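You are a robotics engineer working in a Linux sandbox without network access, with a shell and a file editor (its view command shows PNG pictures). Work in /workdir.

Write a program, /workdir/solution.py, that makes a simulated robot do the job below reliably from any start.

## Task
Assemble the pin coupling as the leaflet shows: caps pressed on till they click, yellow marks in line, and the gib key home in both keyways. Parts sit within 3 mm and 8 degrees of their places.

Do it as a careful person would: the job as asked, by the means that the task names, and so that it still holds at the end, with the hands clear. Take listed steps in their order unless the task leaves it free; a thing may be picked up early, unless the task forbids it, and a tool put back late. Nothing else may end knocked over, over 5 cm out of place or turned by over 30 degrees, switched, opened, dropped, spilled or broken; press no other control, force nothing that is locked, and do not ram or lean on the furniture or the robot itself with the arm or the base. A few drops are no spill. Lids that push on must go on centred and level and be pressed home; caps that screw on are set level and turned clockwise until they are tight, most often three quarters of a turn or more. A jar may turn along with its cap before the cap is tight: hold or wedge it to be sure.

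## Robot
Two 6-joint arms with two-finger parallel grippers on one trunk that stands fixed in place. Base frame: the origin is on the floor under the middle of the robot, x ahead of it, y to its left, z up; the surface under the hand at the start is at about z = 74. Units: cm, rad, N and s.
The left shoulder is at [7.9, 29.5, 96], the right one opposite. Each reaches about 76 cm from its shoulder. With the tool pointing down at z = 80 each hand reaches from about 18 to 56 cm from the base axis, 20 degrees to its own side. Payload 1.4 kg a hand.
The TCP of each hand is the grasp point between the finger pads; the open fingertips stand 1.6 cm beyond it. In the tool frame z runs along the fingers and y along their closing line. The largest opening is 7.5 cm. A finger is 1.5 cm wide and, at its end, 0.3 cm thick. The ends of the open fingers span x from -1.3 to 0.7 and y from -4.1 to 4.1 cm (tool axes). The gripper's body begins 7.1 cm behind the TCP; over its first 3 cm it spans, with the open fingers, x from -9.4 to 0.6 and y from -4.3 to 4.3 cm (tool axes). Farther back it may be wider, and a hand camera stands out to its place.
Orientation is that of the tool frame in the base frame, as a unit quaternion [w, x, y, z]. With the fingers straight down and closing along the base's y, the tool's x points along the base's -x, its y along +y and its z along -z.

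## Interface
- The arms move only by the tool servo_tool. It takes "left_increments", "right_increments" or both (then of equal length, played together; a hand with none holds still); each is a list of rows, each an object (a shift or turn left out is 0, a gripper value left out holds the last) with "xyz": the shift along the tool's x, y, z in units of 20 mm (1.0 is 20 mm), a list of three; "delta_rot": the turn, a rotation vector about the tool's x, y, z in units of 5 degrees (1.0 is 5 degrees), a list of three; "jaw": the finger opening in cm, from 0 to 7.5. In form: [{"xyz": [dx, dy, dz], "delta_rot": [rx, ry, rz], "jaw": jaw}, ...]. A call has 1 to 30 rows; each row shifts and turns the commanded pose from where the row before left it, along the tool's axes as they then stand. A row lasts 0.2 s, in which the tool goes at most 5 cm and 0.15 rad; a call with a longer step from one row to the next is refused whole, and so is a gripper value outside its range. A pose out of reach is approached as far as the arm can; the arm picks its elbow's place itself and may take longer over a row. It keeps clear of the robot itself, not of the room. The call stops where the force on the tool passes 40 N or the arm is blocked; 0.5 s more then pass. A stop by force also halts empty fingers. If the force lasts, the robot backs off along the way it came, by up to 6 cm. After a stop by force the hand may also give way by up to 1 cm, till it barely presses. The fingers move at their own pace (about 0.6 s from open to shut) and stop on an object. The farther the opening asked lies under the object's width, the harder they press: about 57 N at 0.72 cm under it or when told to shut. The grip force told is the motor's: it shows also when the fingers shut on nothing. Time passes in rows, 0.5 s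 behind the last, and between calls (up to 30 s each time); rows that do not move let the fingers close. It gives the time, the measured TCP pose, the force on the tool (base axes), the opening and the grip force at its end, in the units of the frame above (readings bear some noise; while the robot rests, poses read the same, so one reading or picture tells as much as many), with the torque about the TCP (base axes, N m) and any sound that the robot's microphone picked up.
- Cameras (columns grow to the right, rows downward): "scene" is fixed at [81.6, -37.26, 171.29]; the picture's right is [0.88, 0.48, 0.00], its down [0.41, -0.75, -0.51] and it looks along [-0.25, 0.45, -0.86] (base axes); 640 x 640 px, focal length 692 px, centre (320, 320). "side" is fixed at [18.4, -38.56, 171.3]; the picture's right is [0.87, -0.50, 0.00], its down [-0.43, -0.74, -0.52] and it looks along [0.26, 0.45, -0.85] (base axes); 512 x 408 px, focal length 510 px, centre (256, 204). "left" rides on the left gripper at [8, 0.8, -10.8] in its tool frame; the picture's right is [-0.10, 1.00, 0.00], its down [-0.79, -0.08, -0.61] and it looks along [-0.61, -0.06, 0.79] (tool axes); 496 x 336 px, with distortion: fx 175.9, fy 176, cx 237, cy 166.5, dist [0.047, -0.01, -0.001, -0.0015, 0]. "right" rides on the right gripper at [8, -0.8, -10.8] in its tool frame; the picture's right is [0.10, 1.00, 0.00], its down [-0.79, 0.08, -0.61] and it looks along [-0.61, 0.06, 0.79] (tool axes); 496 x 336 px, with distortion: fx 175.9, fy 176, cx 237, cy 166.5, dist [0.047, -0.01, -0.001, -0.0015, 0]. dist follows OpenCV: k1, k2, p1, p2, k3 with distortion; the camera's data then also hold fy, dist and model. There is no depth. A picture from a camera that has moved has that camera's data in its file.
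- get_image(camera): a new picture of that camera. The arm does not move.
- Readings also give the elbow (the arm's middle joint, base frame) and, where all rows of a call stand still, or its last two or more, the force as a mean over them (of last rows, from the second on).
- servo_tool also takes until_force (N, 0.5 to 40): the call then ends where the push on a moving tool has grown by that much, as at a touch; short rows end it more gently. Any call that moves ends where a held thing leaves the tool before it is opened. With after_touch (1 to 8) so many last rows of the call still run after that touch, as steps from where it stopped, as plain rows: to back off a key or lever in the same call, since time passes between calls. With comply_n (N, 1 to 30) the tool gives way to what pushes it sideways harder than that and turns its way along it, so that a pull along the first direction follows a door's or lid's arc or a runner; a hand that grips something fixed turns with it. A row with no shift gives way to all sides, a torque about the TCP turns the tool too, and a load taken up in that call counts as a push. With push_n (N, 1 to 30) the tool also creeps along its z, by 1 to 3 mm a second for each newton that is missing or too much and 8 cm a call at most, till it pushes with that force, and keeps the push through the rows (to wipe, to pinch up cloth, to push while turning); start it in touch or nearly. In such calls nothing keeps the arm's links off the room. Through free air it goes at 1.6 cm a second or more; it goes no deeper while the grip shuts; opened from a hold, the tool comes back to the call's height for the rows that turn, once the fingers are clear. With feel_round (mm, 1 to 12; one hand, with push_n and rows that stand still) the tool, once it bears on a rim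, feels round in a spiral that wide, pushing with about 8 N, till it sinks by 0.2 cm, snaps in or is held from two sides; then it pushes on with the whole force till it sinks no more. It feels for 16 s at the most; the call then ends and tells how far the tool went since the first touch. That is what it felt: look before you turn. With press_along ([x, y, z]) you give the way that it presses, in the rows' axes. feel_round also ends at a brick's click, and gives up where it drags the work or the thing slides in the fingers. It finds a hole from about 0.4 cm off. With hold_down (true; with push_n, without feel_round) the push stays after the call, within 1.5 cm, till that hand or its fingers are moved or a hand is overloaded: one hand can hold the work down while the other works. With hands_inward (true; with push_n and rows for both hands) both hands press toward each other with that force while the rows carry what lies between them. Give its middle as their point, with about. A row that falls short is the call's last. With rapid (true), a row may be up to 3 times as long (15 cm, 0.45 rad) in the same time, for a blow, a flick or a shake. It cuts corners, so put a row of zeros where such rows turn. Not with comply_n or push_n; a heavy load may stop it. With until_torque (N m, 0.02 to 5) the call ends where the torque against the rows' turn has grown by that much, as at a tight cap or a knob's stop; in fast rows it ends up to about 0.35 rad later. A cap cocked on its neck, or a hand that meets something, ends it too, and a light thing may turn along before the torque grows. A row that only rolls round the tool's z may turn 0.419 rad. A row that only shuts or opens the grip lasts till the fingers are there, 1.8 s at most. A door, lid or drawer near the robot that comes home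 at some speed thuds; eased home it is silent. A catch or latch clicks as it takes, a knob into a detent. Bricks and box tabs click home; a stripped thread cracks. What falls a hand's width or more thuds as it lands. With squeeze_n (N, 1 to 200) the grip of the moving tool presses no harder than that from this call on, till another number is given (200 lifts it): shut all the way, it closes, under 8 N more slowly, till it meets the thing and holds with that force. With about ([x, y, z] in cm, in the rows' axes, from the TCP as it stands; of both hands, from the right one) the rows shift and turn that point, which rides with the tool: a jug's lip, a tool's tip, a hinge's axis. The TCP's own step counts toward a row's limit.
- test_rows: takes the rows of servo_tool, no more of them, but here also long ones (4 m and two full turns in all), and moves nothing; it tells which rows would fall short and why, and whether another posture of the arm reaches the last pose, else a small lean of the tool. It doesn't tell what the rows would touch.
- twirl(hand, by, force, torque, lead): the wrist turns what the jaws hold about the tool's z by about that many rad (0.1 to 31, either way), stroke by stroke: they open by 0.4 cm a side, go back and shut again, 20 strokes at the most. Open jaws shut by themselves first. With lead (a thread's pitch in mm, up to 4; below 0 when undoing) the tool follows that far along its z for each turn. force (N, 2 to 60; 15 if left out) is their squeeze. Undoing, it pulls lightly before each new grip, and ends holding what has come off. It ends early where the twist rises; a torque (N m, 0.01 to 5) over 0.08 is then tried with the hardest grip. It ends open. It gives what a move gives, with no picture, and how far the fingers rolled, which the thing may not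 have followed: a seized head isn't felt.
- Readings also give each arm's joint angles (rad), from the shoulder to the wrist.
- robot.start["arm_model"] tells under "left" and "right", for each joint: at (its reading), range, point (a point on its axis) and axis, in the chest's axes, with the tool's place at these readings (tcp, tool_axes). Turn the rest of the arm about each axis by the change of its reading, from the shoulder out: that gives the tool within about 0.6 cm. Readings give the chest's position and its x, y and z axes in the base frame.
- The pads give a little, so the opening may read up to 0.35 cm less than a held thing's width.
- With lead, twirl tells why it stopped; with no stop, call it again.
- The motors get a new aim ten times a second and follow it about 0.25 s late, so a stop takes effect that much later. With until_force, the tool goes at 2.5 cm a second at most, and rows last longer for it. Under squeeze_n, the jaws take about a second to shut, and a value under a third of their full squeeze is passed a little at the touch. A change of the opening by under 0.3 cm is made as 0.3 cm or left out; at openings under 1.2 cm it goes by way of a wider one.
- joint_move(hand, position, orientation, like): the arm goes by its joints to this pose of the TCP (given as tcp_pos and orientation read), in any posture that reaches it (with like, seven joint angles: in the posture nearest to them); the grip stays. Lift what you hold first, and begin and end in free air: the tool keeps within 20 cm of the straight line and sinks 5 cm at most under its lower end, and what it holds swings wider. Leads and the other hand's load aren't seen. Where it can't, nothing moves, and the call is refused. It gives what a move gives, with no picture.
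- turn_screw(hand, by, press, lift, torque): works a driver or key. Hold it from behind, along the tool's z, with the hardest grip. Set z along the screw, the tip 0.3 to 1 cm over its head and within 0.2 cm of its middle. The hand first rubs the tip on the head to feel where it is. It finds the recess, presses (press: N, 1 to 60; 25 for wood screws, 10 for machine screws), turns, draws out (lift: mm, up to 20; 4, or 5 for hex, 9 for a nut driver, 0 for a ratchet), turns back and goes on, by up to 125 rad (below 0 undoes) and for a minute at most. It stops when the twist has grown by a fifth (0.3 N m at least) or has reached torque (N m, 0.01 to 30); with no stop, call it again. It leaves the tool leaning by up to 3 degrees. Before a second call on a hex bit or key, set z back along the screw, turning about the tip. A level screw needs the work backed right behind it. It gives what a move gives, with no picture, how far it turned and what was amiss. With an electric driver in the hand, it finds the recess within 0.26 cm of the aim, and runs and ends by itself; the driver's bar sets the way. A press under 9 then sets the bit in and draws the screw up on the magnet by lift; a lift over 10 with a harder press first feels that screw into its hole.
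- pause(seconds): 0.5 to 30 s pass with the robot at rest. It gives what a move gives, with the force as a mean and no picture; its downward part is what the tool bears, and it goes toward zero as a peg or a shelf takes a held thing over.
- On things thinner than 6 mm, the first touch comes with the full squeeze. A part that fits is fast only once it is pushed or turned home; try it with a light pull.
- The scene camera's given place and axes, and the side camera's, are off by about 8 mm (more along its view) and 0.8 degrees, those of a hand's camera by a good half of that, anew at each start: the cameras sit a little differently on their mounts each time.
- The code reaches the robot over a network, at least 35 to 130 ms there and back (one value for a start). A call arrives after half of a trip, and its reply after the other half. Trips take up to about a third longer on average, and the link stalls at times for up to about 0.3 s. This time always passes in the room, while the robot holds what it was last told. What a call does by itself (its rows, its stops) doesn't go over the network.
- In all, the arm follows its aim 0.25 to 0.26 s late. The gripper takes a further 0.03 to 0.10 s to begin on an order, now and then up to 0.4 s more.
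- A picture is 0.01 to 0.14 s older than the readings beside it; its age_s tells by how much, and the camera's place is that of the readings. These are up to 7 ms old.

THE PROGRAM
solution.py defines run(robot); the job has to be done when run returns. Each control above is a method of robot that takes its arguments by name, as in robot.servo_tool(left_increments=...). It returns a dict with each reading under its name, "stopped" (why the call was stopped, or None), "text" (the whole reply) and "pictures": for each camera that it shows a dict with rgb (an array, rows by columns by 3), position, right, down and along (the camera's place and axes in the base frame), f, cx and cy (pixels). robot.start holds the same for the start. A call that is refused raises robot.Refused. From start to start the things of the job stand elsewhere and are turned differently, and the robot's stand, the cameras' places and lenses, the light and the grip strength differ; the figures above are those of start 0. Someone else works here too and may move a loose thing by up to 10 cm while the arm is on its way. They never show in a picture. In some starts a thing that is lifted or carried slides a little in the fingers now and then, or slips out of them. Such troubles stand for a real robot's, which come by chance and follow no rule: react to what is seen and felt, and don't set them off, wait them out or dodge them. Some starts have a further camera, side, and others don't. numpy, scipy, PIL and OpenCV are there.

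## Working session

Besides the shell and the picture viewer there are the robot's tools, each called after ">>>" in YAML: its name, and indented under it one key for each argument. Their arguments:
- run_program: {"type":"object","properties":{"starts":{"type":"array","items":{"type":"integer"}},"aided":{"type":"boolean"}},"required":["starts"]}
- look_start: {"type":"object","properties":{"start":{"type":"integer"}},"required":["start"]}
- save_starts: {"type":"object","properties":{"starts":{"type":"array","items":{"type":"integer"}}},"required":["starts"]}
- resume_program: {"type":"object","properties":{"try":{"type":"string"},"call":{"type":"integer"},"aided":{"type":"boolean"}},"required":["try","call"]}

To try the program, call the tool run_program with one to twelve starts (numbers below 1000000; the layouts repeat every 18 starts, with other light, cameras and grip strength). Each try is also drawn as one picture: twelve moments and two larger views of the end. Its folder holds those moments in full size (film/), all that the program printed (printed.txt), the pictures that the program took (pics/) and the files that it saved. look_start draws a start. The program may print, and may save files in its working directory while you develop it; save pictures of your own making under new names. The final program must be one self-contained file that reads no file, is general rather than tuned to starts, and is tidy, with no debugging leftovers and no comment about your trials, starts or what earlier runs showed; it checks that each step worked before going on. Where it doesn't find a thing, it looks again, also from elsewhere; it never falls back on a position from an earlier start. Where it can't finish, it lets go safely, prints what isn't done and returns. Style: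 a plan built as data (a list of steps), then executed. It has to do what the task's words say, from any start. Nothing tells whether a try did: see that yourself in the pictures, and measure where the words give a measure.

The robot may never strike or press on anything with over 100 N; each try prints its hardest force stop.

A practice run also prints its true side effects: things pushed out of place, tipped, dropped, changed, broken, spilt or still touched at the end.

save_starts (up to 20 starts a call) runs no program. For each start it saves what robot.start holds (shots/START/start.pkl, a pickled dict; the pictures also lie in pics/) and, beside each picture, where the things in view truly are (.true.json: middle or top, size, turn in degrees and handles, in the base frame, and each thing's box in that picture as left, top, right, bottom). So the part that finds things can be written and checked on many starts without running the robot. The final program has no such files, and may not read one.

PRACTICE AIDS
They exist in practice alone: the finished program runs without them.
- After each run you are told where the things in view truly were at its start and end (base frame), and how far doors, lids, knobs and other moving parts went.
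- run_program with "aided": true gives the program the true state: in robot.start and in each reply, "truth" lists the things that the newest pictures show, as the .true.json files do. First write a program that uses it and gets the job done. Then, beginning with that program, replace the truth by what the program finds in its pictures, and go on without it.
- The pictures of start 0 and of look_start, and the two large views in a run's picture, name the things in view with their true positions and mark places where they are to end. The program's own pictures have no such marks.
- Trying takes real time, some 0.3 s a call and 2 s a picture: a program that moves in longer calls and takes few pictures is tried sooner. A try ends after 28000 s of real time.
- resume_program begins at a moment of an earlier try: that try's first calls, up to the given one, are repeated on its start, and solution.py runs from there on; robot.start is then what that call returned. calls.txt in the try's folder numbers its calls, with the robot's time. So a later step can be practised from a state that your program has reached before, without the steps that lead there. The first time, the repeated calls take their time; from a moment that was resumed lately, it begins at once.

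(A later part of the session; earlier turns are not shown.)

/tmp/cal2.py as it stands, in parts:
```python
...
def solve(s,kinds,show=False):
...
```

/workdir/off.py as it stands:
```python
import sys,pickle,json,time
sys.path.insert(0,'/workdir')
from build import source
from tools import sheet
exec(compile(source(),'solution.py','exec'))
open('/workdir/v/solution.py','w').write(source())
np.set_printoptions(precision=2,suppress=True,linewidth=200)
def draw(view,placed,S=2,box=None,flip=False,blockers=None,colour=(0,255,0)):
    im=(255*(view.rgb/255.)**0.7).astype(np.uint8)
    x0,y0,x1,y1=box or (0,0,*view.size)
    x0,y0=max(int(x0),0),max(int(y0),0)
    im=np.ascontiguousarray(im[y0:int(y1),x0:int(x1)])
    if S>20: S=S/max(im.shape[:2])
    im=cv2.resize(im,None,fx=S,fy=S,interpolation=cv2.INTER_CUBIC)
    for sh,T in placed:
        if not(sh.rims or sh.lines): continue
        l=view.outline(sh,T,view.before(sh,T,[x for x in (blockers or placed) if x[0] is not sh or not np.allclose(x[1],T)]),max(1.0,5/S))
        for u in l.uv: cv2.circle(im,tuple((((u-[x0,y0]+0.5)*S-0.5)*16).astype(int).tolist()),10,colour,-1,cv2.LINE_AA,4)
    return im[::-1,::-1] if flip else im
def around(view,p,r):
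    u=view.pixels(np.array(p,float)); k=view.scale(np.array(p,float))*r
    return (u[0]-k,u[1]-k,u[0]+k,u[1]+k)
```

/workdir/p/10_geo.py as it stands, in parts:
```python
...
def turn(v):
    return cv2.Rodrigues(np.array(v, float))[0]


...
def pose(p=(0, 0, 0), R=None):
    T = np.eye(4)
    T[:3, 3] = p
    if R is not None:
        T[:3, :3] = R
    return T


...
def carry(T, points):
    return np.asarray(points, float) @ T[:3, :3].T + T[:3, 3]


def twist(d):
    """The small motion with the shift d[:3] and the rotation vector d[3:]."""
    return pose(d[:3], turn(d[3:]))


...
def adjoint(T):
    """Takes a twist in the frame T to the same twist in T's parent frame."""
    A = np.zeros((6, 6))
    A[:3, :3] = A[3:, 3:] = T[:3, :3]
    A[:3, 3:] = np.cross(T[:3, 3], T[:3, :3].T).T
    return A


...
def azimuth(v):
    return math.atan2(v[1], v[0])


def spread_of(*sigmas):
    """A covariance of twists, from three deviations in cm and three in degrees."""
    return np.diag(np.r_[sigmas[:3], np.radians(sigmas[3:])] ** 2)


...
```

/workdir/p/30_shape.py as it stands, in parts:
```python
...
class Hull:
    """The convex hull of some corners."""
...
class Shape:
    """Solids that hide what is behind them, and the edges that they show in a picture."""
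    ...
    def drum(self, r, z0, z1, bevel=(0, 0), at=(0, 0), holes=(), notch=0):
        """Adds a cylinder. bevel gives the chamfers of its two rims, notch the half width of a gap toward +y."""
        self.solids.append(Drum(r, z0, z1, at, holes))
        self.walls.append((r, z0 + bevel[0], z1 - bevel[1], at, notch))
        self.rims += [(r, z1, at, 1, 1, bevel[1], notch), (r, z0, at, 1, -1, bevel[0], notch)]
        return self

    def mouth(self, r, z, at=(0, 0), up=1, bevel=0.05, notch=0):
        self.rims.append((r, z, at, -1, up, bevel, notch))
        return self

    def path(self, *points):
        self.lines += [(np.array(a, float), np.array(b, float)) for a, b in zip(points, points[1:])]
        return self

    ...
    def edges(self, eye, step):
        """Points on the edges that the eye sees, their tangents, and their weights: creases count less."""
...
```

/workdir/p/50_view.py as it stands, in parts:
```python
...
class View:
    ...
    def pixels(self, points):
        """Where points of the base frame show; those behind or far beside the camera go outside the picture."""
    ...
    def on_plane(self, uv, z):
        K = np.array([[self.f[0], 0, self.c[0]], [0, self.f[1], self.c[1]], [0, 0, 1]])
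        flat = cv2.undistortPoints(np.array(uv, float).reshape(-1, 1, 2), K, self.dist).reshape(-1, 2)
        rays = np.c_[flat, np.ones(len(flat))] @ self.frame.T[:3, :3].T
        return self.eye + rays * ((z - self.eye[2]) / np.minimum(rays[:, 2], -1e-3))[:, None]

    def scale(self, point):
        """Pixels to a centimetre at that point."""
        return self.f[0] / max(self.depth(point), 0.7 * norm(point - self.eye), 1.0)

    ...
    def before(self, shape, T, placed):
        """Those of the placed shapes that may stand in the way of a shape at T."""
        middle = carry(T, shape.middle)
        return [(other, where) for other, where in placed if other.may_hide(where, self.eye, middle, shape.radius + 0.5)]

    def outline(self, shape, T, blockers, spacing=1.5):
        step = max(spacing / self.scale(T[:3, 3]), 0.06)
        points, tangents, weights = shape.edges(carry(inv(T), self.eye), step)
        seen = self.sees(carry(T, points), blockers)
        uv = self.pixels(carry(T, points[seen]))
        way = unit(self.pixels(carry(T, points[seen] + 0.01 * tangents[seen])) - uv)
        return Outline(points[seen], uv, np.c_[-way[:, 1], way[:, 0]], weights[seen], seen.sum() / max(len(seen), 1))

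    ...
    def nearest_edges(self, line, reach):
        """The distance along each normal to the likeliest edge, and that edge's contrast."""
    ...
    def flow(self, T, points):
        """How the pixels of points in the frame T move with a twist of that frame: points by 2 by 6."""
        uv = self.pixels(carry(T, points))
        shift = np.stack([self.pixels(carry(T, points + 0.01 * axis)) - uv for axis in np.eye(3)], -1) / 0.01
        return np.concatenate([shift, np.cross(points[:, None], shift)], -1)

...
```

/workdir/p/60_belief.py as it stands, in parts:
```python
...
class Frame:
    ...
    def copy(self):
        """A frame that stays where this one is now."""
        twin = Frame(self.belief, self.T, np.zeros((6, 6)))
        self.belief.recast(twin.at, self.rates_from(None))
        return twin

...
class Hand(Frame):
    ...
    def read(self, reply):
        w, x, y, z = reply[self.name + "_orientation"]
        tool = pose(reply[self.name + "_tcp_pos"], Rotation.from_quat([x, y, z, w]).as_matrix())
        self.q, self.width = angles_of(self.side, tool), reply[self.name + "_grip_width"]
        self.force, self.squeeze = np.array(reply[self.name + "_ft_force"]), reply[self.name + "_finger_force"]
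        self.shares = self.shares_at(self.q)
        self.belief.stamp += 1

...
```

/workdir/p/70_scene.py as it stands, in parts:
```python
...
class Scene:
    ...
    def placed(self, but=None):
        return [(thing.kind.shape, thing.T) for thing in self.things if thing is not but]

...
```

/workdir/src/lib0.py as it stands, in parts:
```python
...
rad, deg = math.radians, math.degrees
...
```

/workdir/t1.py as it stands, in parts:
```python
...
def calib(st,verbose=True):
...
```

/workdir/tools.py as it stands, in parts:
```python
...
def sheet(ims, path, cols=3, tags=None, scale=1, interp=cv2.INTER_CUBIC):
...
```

View /workdir/v/a.png

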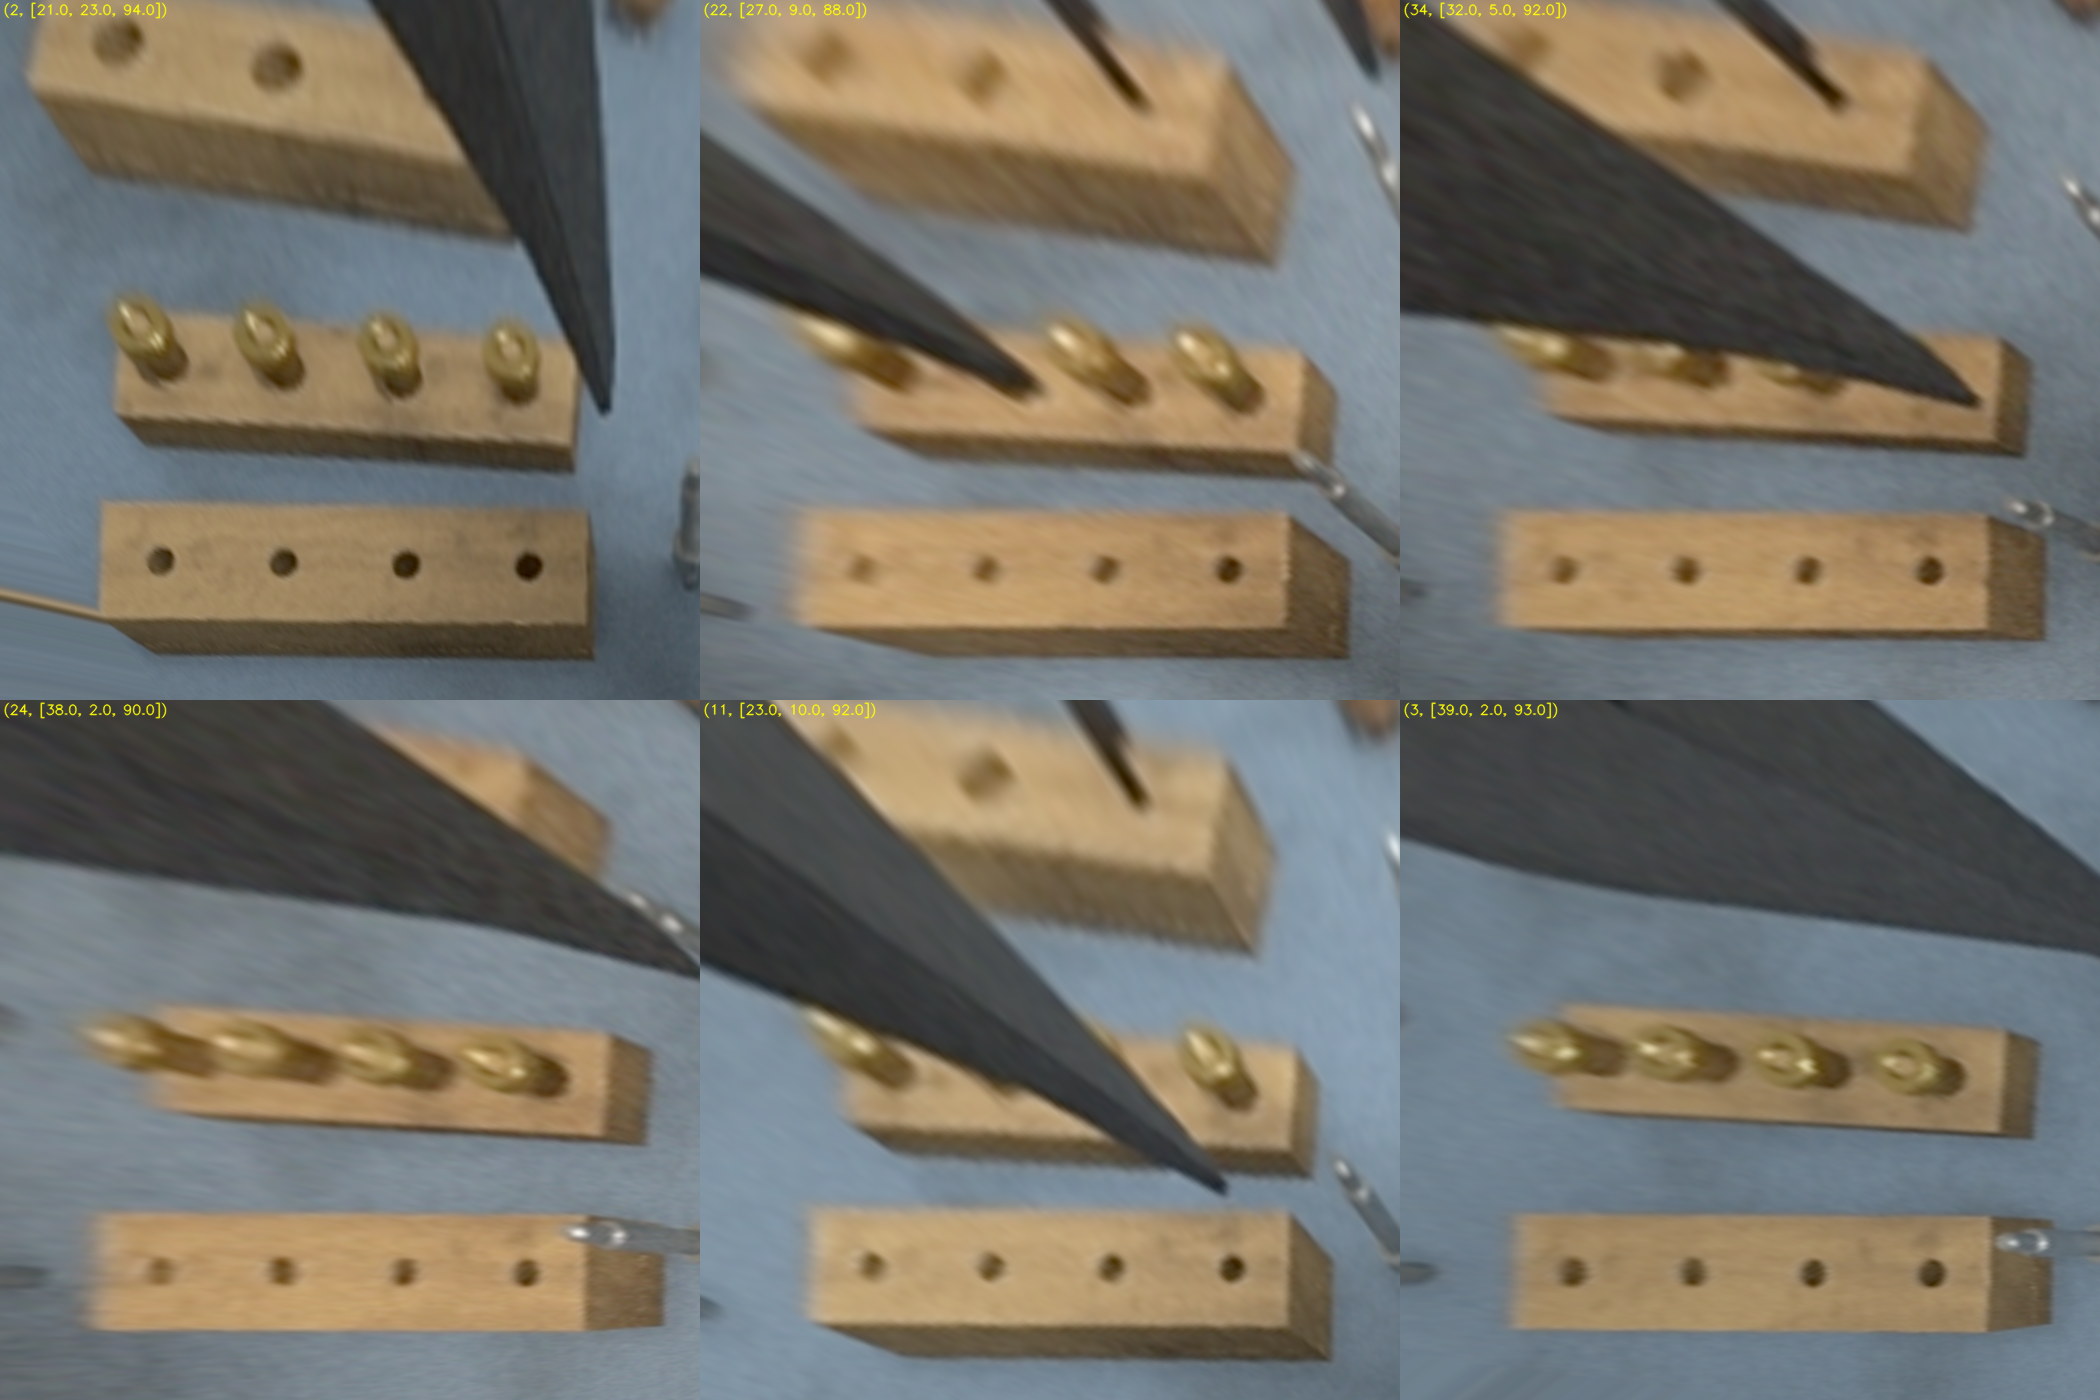

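```bash
cd /workdir; cat > dimfit.py <<'E'
from scipy.spatial import cKDTree
def dimfit(make,dims,free,groups,cam_sigma=(.15,.15,.15,.2,.2,.2),iters=(4,3,2,1.5,1.2,1.2),thing_sigma=(2,2,.005,.05,.05,10),quiet=False):
    """groups: list of [T, [(view, blockers)]]; per group one pose, per view one camera correction"""
    dims=dict(dims); nf=len(free); nv=sum(len(g[1]) for g in groups); N=nf+6*len(groups)+6*nv
    cs=np.linalg.inv(spread_of(*cam_sigma)); ts=np.linalg.inv(spread_of(*thing_sigma))
    T0=[g[0].copy() for g in groups]; C=[np.zeros(6) for _ in range(nv)]; Tt=[np.zeros(6) for g in groups]
    for R in iters:
      for rep in range(2):
        sh=make(dims); pert=[make({**dims,k:dims[k]+1e-4}) for k in free]
        H=np.zeros((N,N)); g=np.zeros(N); iv=0; ss=0; n=0
        for ig,(T,vs) in enumerate(groups):
            a=nf+6*ig; H[a:a+6,a:a+6]+=ts; g[a:a+6]-=ts@Tt[ig]
            for v,bl in vs:
                b=nf+6*len(groups)+6*iv; H[b:b+6,b:b+6]+=cs; g[b:b+6]-=cs@C[iv]
                Tw=T0[ig]@twist(Tt[ig]); Tv=v.frame.T@twist(C[iv])@inv(v.frame.T)@Tw
                l=v.outline(sh,Tv,bl); iv+=1
                if len(l.uv)<8: continue
                off,con=v.nearest_edges(l,R); J=np.zeros((len(off),N))
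                F=np.einsum('nk,nkj->nj',l.normals,v.flow(Tv,l.points)); J[:,a:a+6]=F; J[:,b:b+6]=F@adjoint(inv(Tv)@v.frame.T)
                step=max(1.5/v.scale(Tv[:3,3]),.06)
                for j,ps in enumerate(pert):
                    P2=ps.edges(carry(inv(Tv),v.eye),step)[0]; dd,ii=cKDTree(P2).query(l.points); P2=np.where((dd<1e-3)[:,None],P2[ii],l.points)
                    J[:,j]=((v.pixels(carry(Tv,P2))-l.uv)*l.normals).sum(1)/1e-4
                w=l.weights*np.minimum(con/10,1)**2/(1+(off/(.4*R))**2); ss+=(w*off**2).sum(); n+=w.sum()
                w=w*2/math.sqrt(len(w))/EDGE_NOISE**2
                H+=J.T@(J*w[:,None]); g+=J.T@(w*off)
        H[:nf,:nf]+=4*np.eye(nf); d=np.linalg.solve(H,g)
        for j,k in enumerate(free): dims[k]+=d[j]
        for i in range(len(groups)): Tt[i]+=d[nf+6*i:][:6]
        for i in range(nv): C[i]+=d[nf+6*len(groups)+6*i:][:6]
    sd=np.sqrt(np.diag(np.linalg.inv(H)))
    if not quiet: print(' '.join(f'{k}={dims[k]:.3f}({sd[j]:.3f})' for j,k in enumerate(free)),'rms',round(math.sqrt(ss/n),3),'views',nv)
    out=[];iv=0
    for ig,(T,vs) in enumerate(groups):
        Tw=T0[ig]@twist(Tt[ig]); groups[ig][0]=Tw
        for v,bl in vs: out.append((v,v.frame.T@twist(C[iv])@inv(v.frame.T)@Tw,bl)); iv+=1
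    return dims,out
E
cat > t3.py <<'E'
exec(open('/workdir/t1.py').read().split("if __name__")[0]); exec(open('/workdir/dimfit.py').read())
S,base,views=calib(0,False)
def rk(d,holes=(),pegs=()):
    s=Shape().box((-d['a'],d['b']),(-d['w']/2,d['w']/2),(0,d['h']))
    for x,r in holes: s.mouth(r,d['h'],(x,0),bevel=0)
    for x in pegs:
        s.drum(d['pr'],d['h'],2.0,at=(x,0)); s.drum(1.1,2.0,2.4,(.04,.04),at=(x,0))
    return s
jobs={'pin':(lambda d:rk({**d,'b':d['a']},[(x*d['p'],d['r']) for x in (-1.5,-.5,.5,1.5)]),dict(a=9.6,w=4.6,h=2,p=4.8,r=.55),(38.4,36.2),-91),
 'washer':(lambda d:rk({**d,'b':d['a']},pegs=RACK_PITCH),dict(a=9.2,w=4.2,h=1.2,pr=.8),(46.5,36.7),-93),
 'key':(lambda d:rk({**d,'b':d['a']},[(-d['p'],d['r1']),(0,d['r2']),(d['p'],d['r3'])]),dict(a=9.6,w=5.8,h=2.2,p=6.4,r1=1.05,r2=1.05,r3=.5),(57.8,38.7),-99)}
ims=[]
for name,(make,d,c,yaw) in jobs.items():
    T=pose([*c,TABLE],turn(rad(yaw)*Z)); sh=make(d); vs=[]
    for v in views:
        bl=v.before(sh,T,S.placed()+[(o,v.frame.T@a) for o,a in v.robot])
        l=v.outline(sh,T,bl)
        if l.share>.75 and (v.scale(T[:3,3])>4.5 or v in views[:2]): vs.append((v,bl))
    g=[[T,vs]]
    d,out=dimfit(make,d,list(d),g,iters=(5,4,3,2,1.5,1.2),cam_sigma=(.1,.1,.1,.3,.3,.3)); print(name,g[0][0][:3,3],deg(azimuth(g[0][0][:3,0])))
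    for v,T,bl in out[:4]: ims.append(draw(v,[(make(d),T)],480,around(v,T[:3,3],12),blockers=bl))
sheet(ims,'v/a.png',4)
E
python3 t3.py
```

```text
a=9.551(0.028) w=4.630(0.011) h=1.960(0.013) p=4.820(0.020) r=0.543(0.011) rms 0.159 views 13
pin [38.2  36.03 74.  ] -90.26556421392975
a=9.429(0.023) w=4.367(0.012) h=1.137(0.011) pr=0.758(0.012) rms 0.253 views 12
washer [46.69 36.66 74.  ] -93.24779053067489
a=9.517(0.034) w=4.997(0.021) h=1.944(0.021) p=6.345(0.051) r1=1.034(0.035) r2=1.035(0.033) r3=0.426(0.051) rms 0.16 views 5
key [58.07 38.95 74.  ] -99.10130840217562
```

View /workdir/v/a.png

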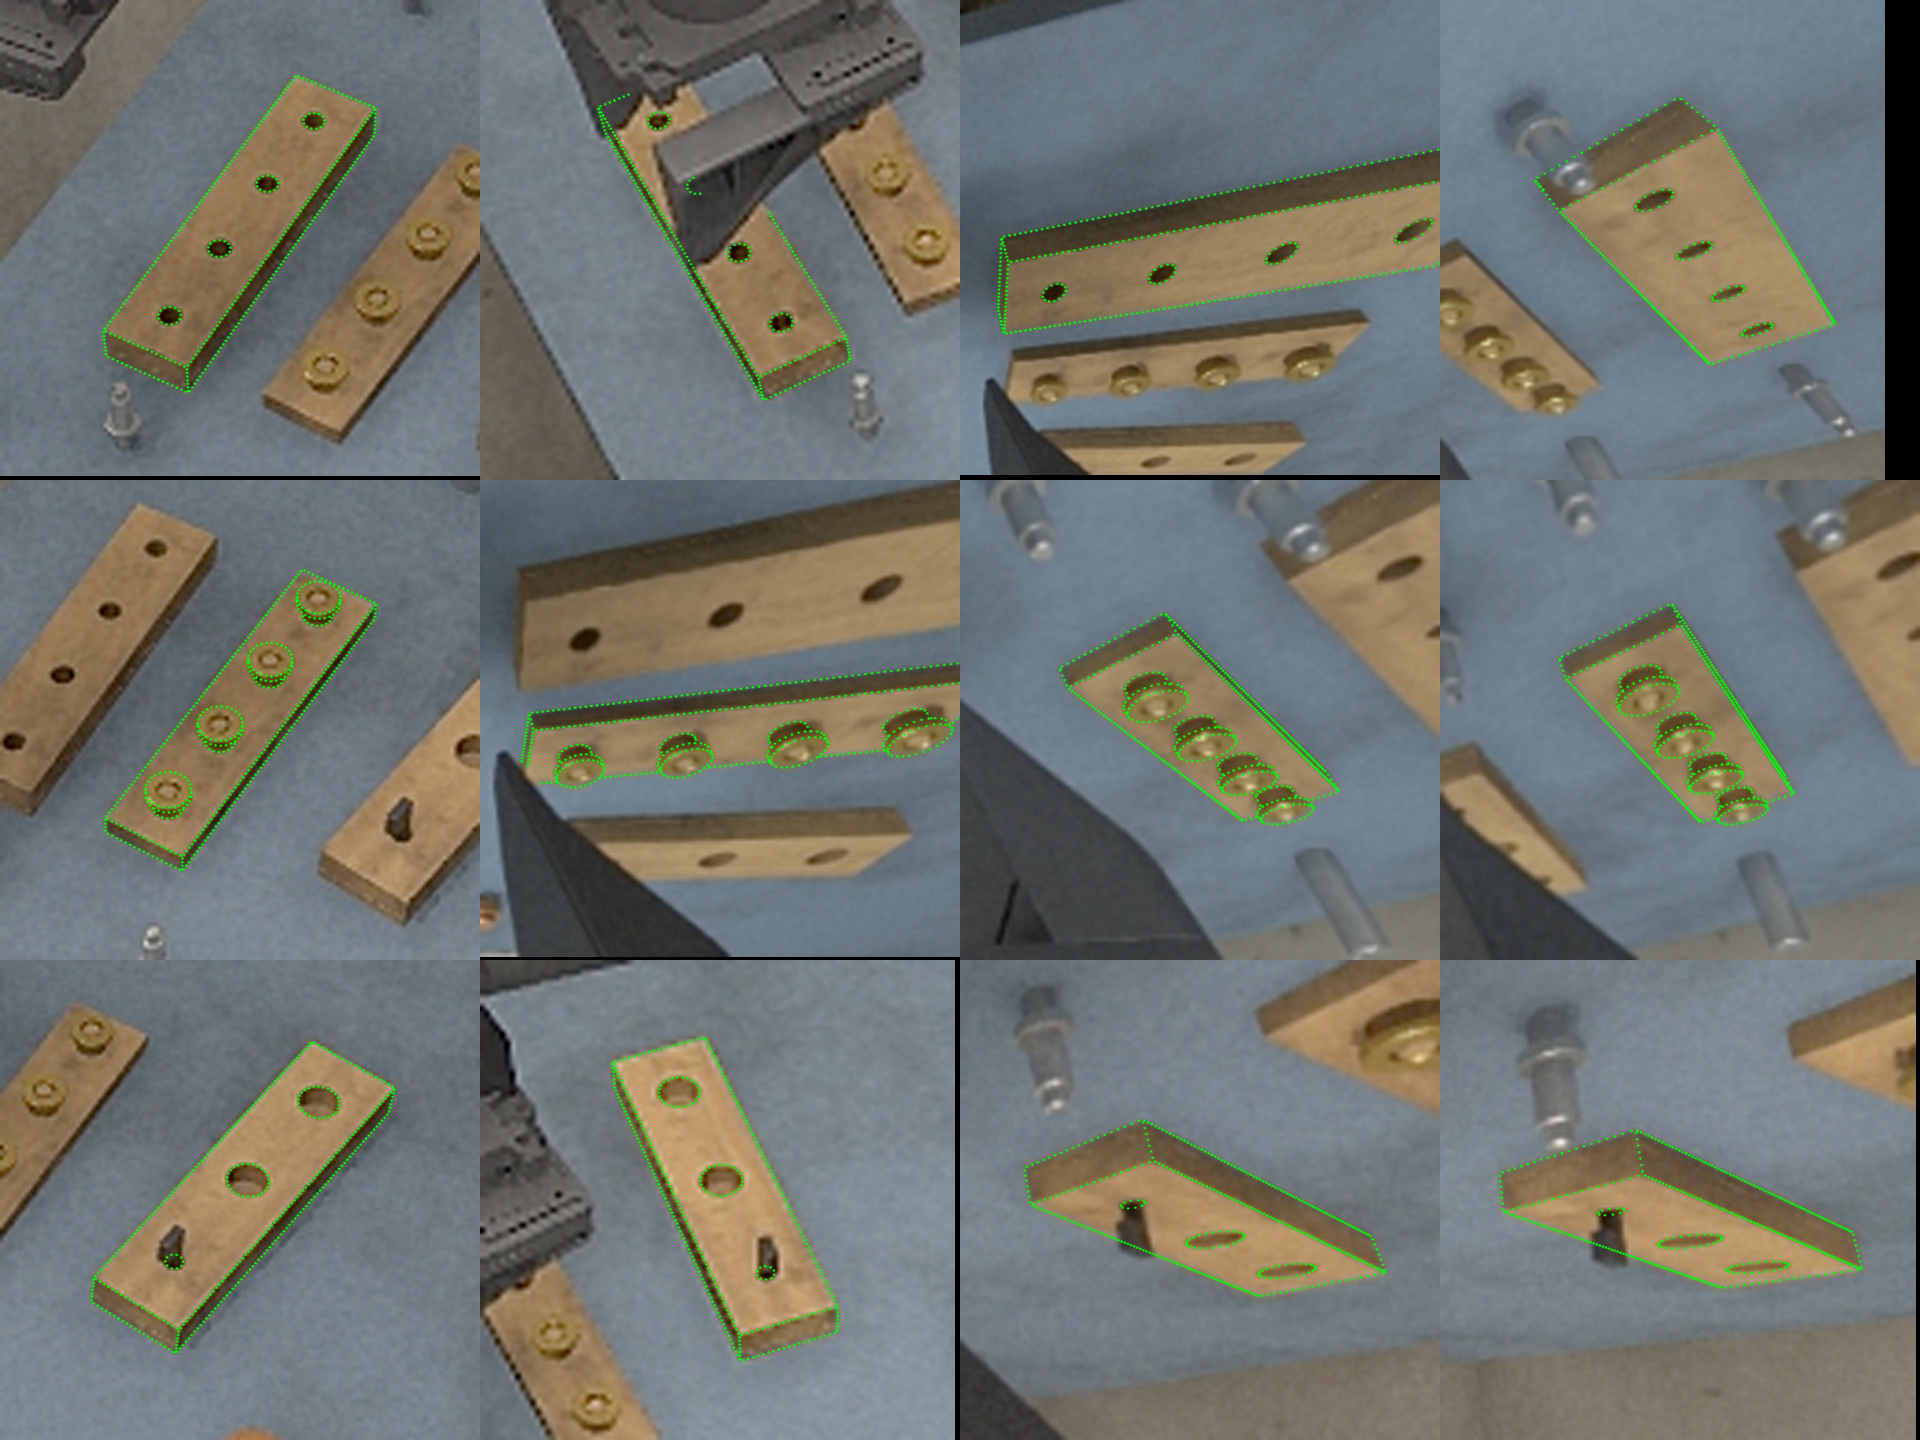

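```bash
cd /workdir; cat > t4.py <<'E'
exec(open('/workdir/t1.py').read().split("if __name__")[0]); exec(open('/workdir/dimfit.py').read())
S,base,views=calib(0,False)
v=views[0]
print(v.on_plane([[376,489],[498,560]],74))
v2=views[1]
ims=[cv2.resize(x.rgb.astype(np.uint8),None,fx=1.5,fy=1.5) for x in (views[1],views[4],views[11],views[23])]
for i in (12,9,2,5):
    s=pickle.load(open(f'/workdir/shots/{i}/start.pkl','rb')); ims.append(cv2.resize(s['pictures']['scene']['rgb'],None,fx=1.1,fy=1.1))
sheet([(255*(i/255)**.7).astype(np.uint8) for i in ims],'v/a.png',4,scale=.65)
E
python3 t4.py
```

```text
[[75.53 -7.26 74.  ]
 [94.74 -8.16 74.  ]]
```

View /workdir/v/a.png

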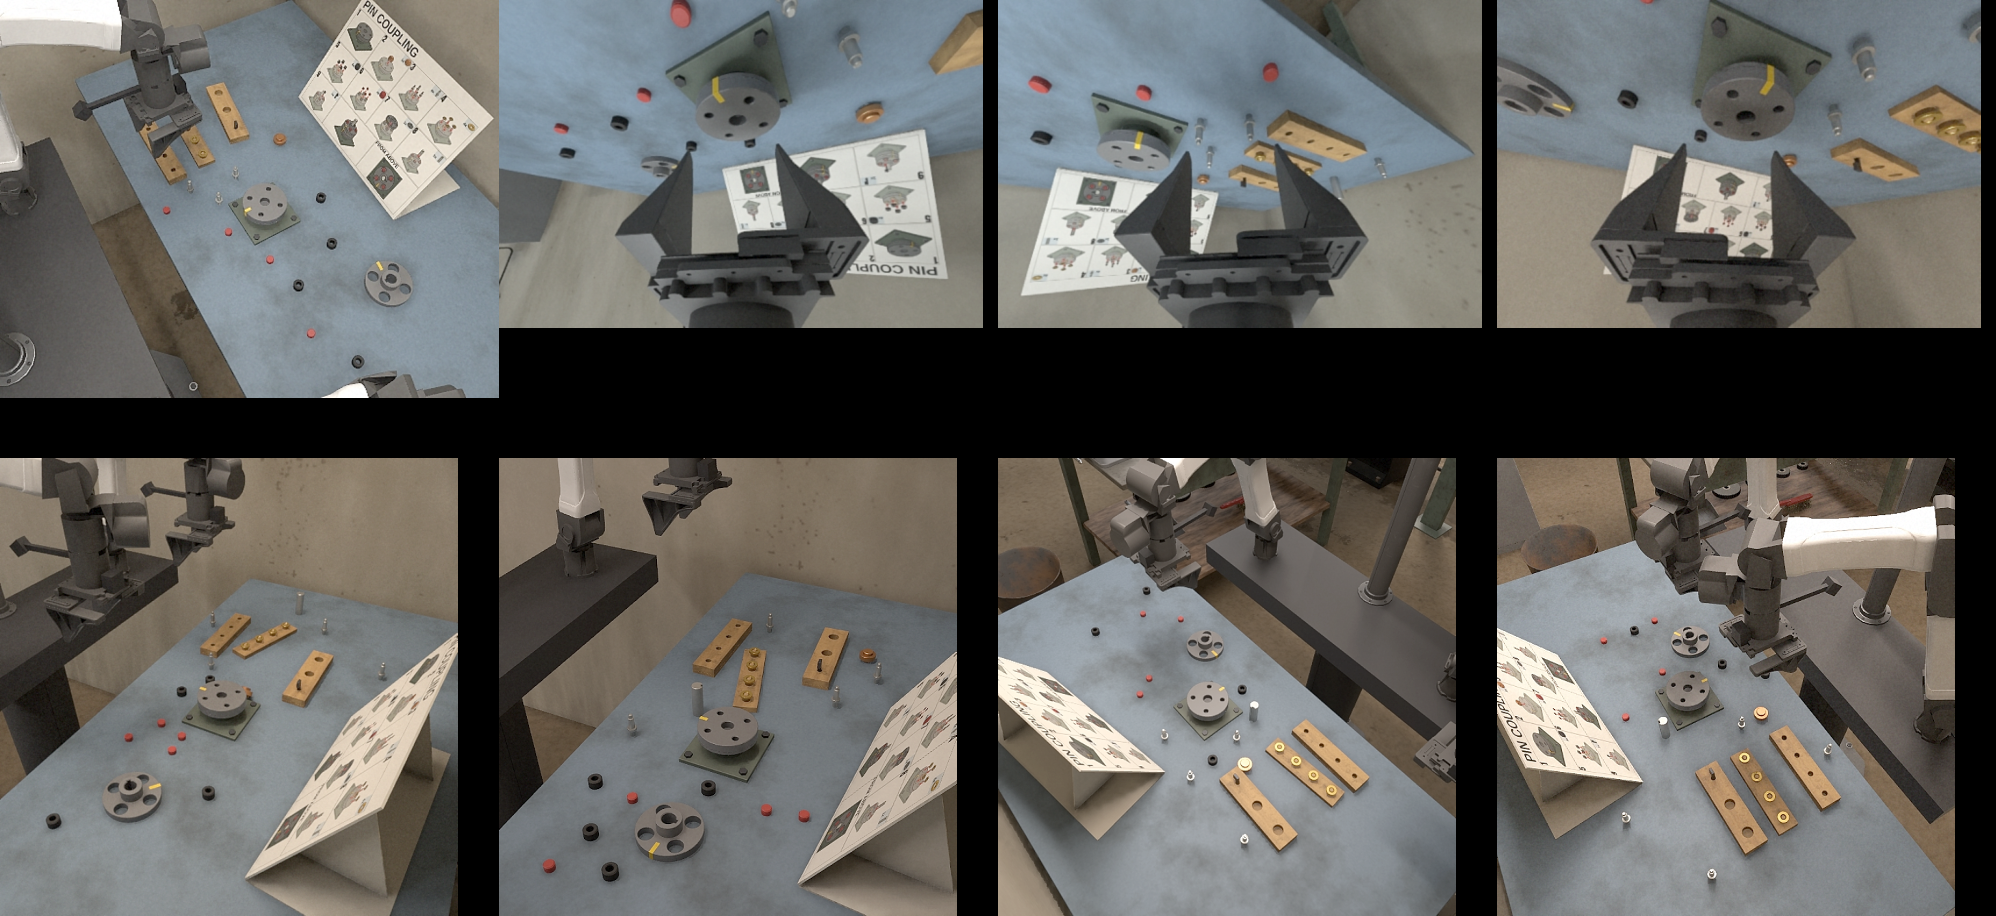

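```bash
cd /workdir; cat > t4.py <<'E'
exec(open('/workdir/t1.py').read().split("if __name__")[0]); exec(open('/workdir/dimfit.py').read())
S,base,views=calib(0,False)
v=views[1]
a,b=v.on_plane([[306,98],[402,225]],74); print(a,b,norm(a-b))
def lf(d):
    w=d['w']; s=Shape(Hull([(x+e,y,z) for y in(-w,w) for x,z in((0,0),(d['d'],d['h'])) for e in (0,.3)]))
    return s.path((0,-w,0),(0,w,0),(d['d'],w,d['h']),(d['d'],-w,d['h']),(0,-w,0))
from scipy.optimize import least_squares
T=pose((a+b)/2,turn((azimuth(a-b)-math.pi/2)*Z)); w=norm(a-b)/2
r=least_squares(lambda x:v.pixels(carry(T,(x[0],-w,x[1])))-[505,121],[11,27]); print(r.x)
d=dict(w=w,d=r.x[0],h=r.x[1]); sh=lf(d); vs=[]
for v in views:
    bl=v.before(sh,T,S.placed()+[(o,v.frame.T@a) for o,a in v.robot])
    if v.outline(sh,T,bl).share>.5: vs.append((v,bl))
g=[[T,vs]]
d,out=dimfit(lf,d,list(d),g,iters=(6,5,4,3,2,1.5,1.2),cam_sigma=(.1,.1,.1,.3,.3,.3)); print(g[0][0][:3,3],deg(azimuth(g[0][0][:3,0])))
sheet([draw(v,[(lf(d),T)],600,blockers=bl) for v,T,bl in out[:6]],'v/a.png',3)
E
python3 t4.py
```

```text
[77.94 35.16 74.  ] [75.42 -7.29 74.  ] 42.529415947732666
[14.86 26.85]
w=21.237(0.023) d=15.515(0.039) h=26.104(0.041) rms 0.13 views 15
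[76.46 13.69 74.  ] -2.9949131590777056
```

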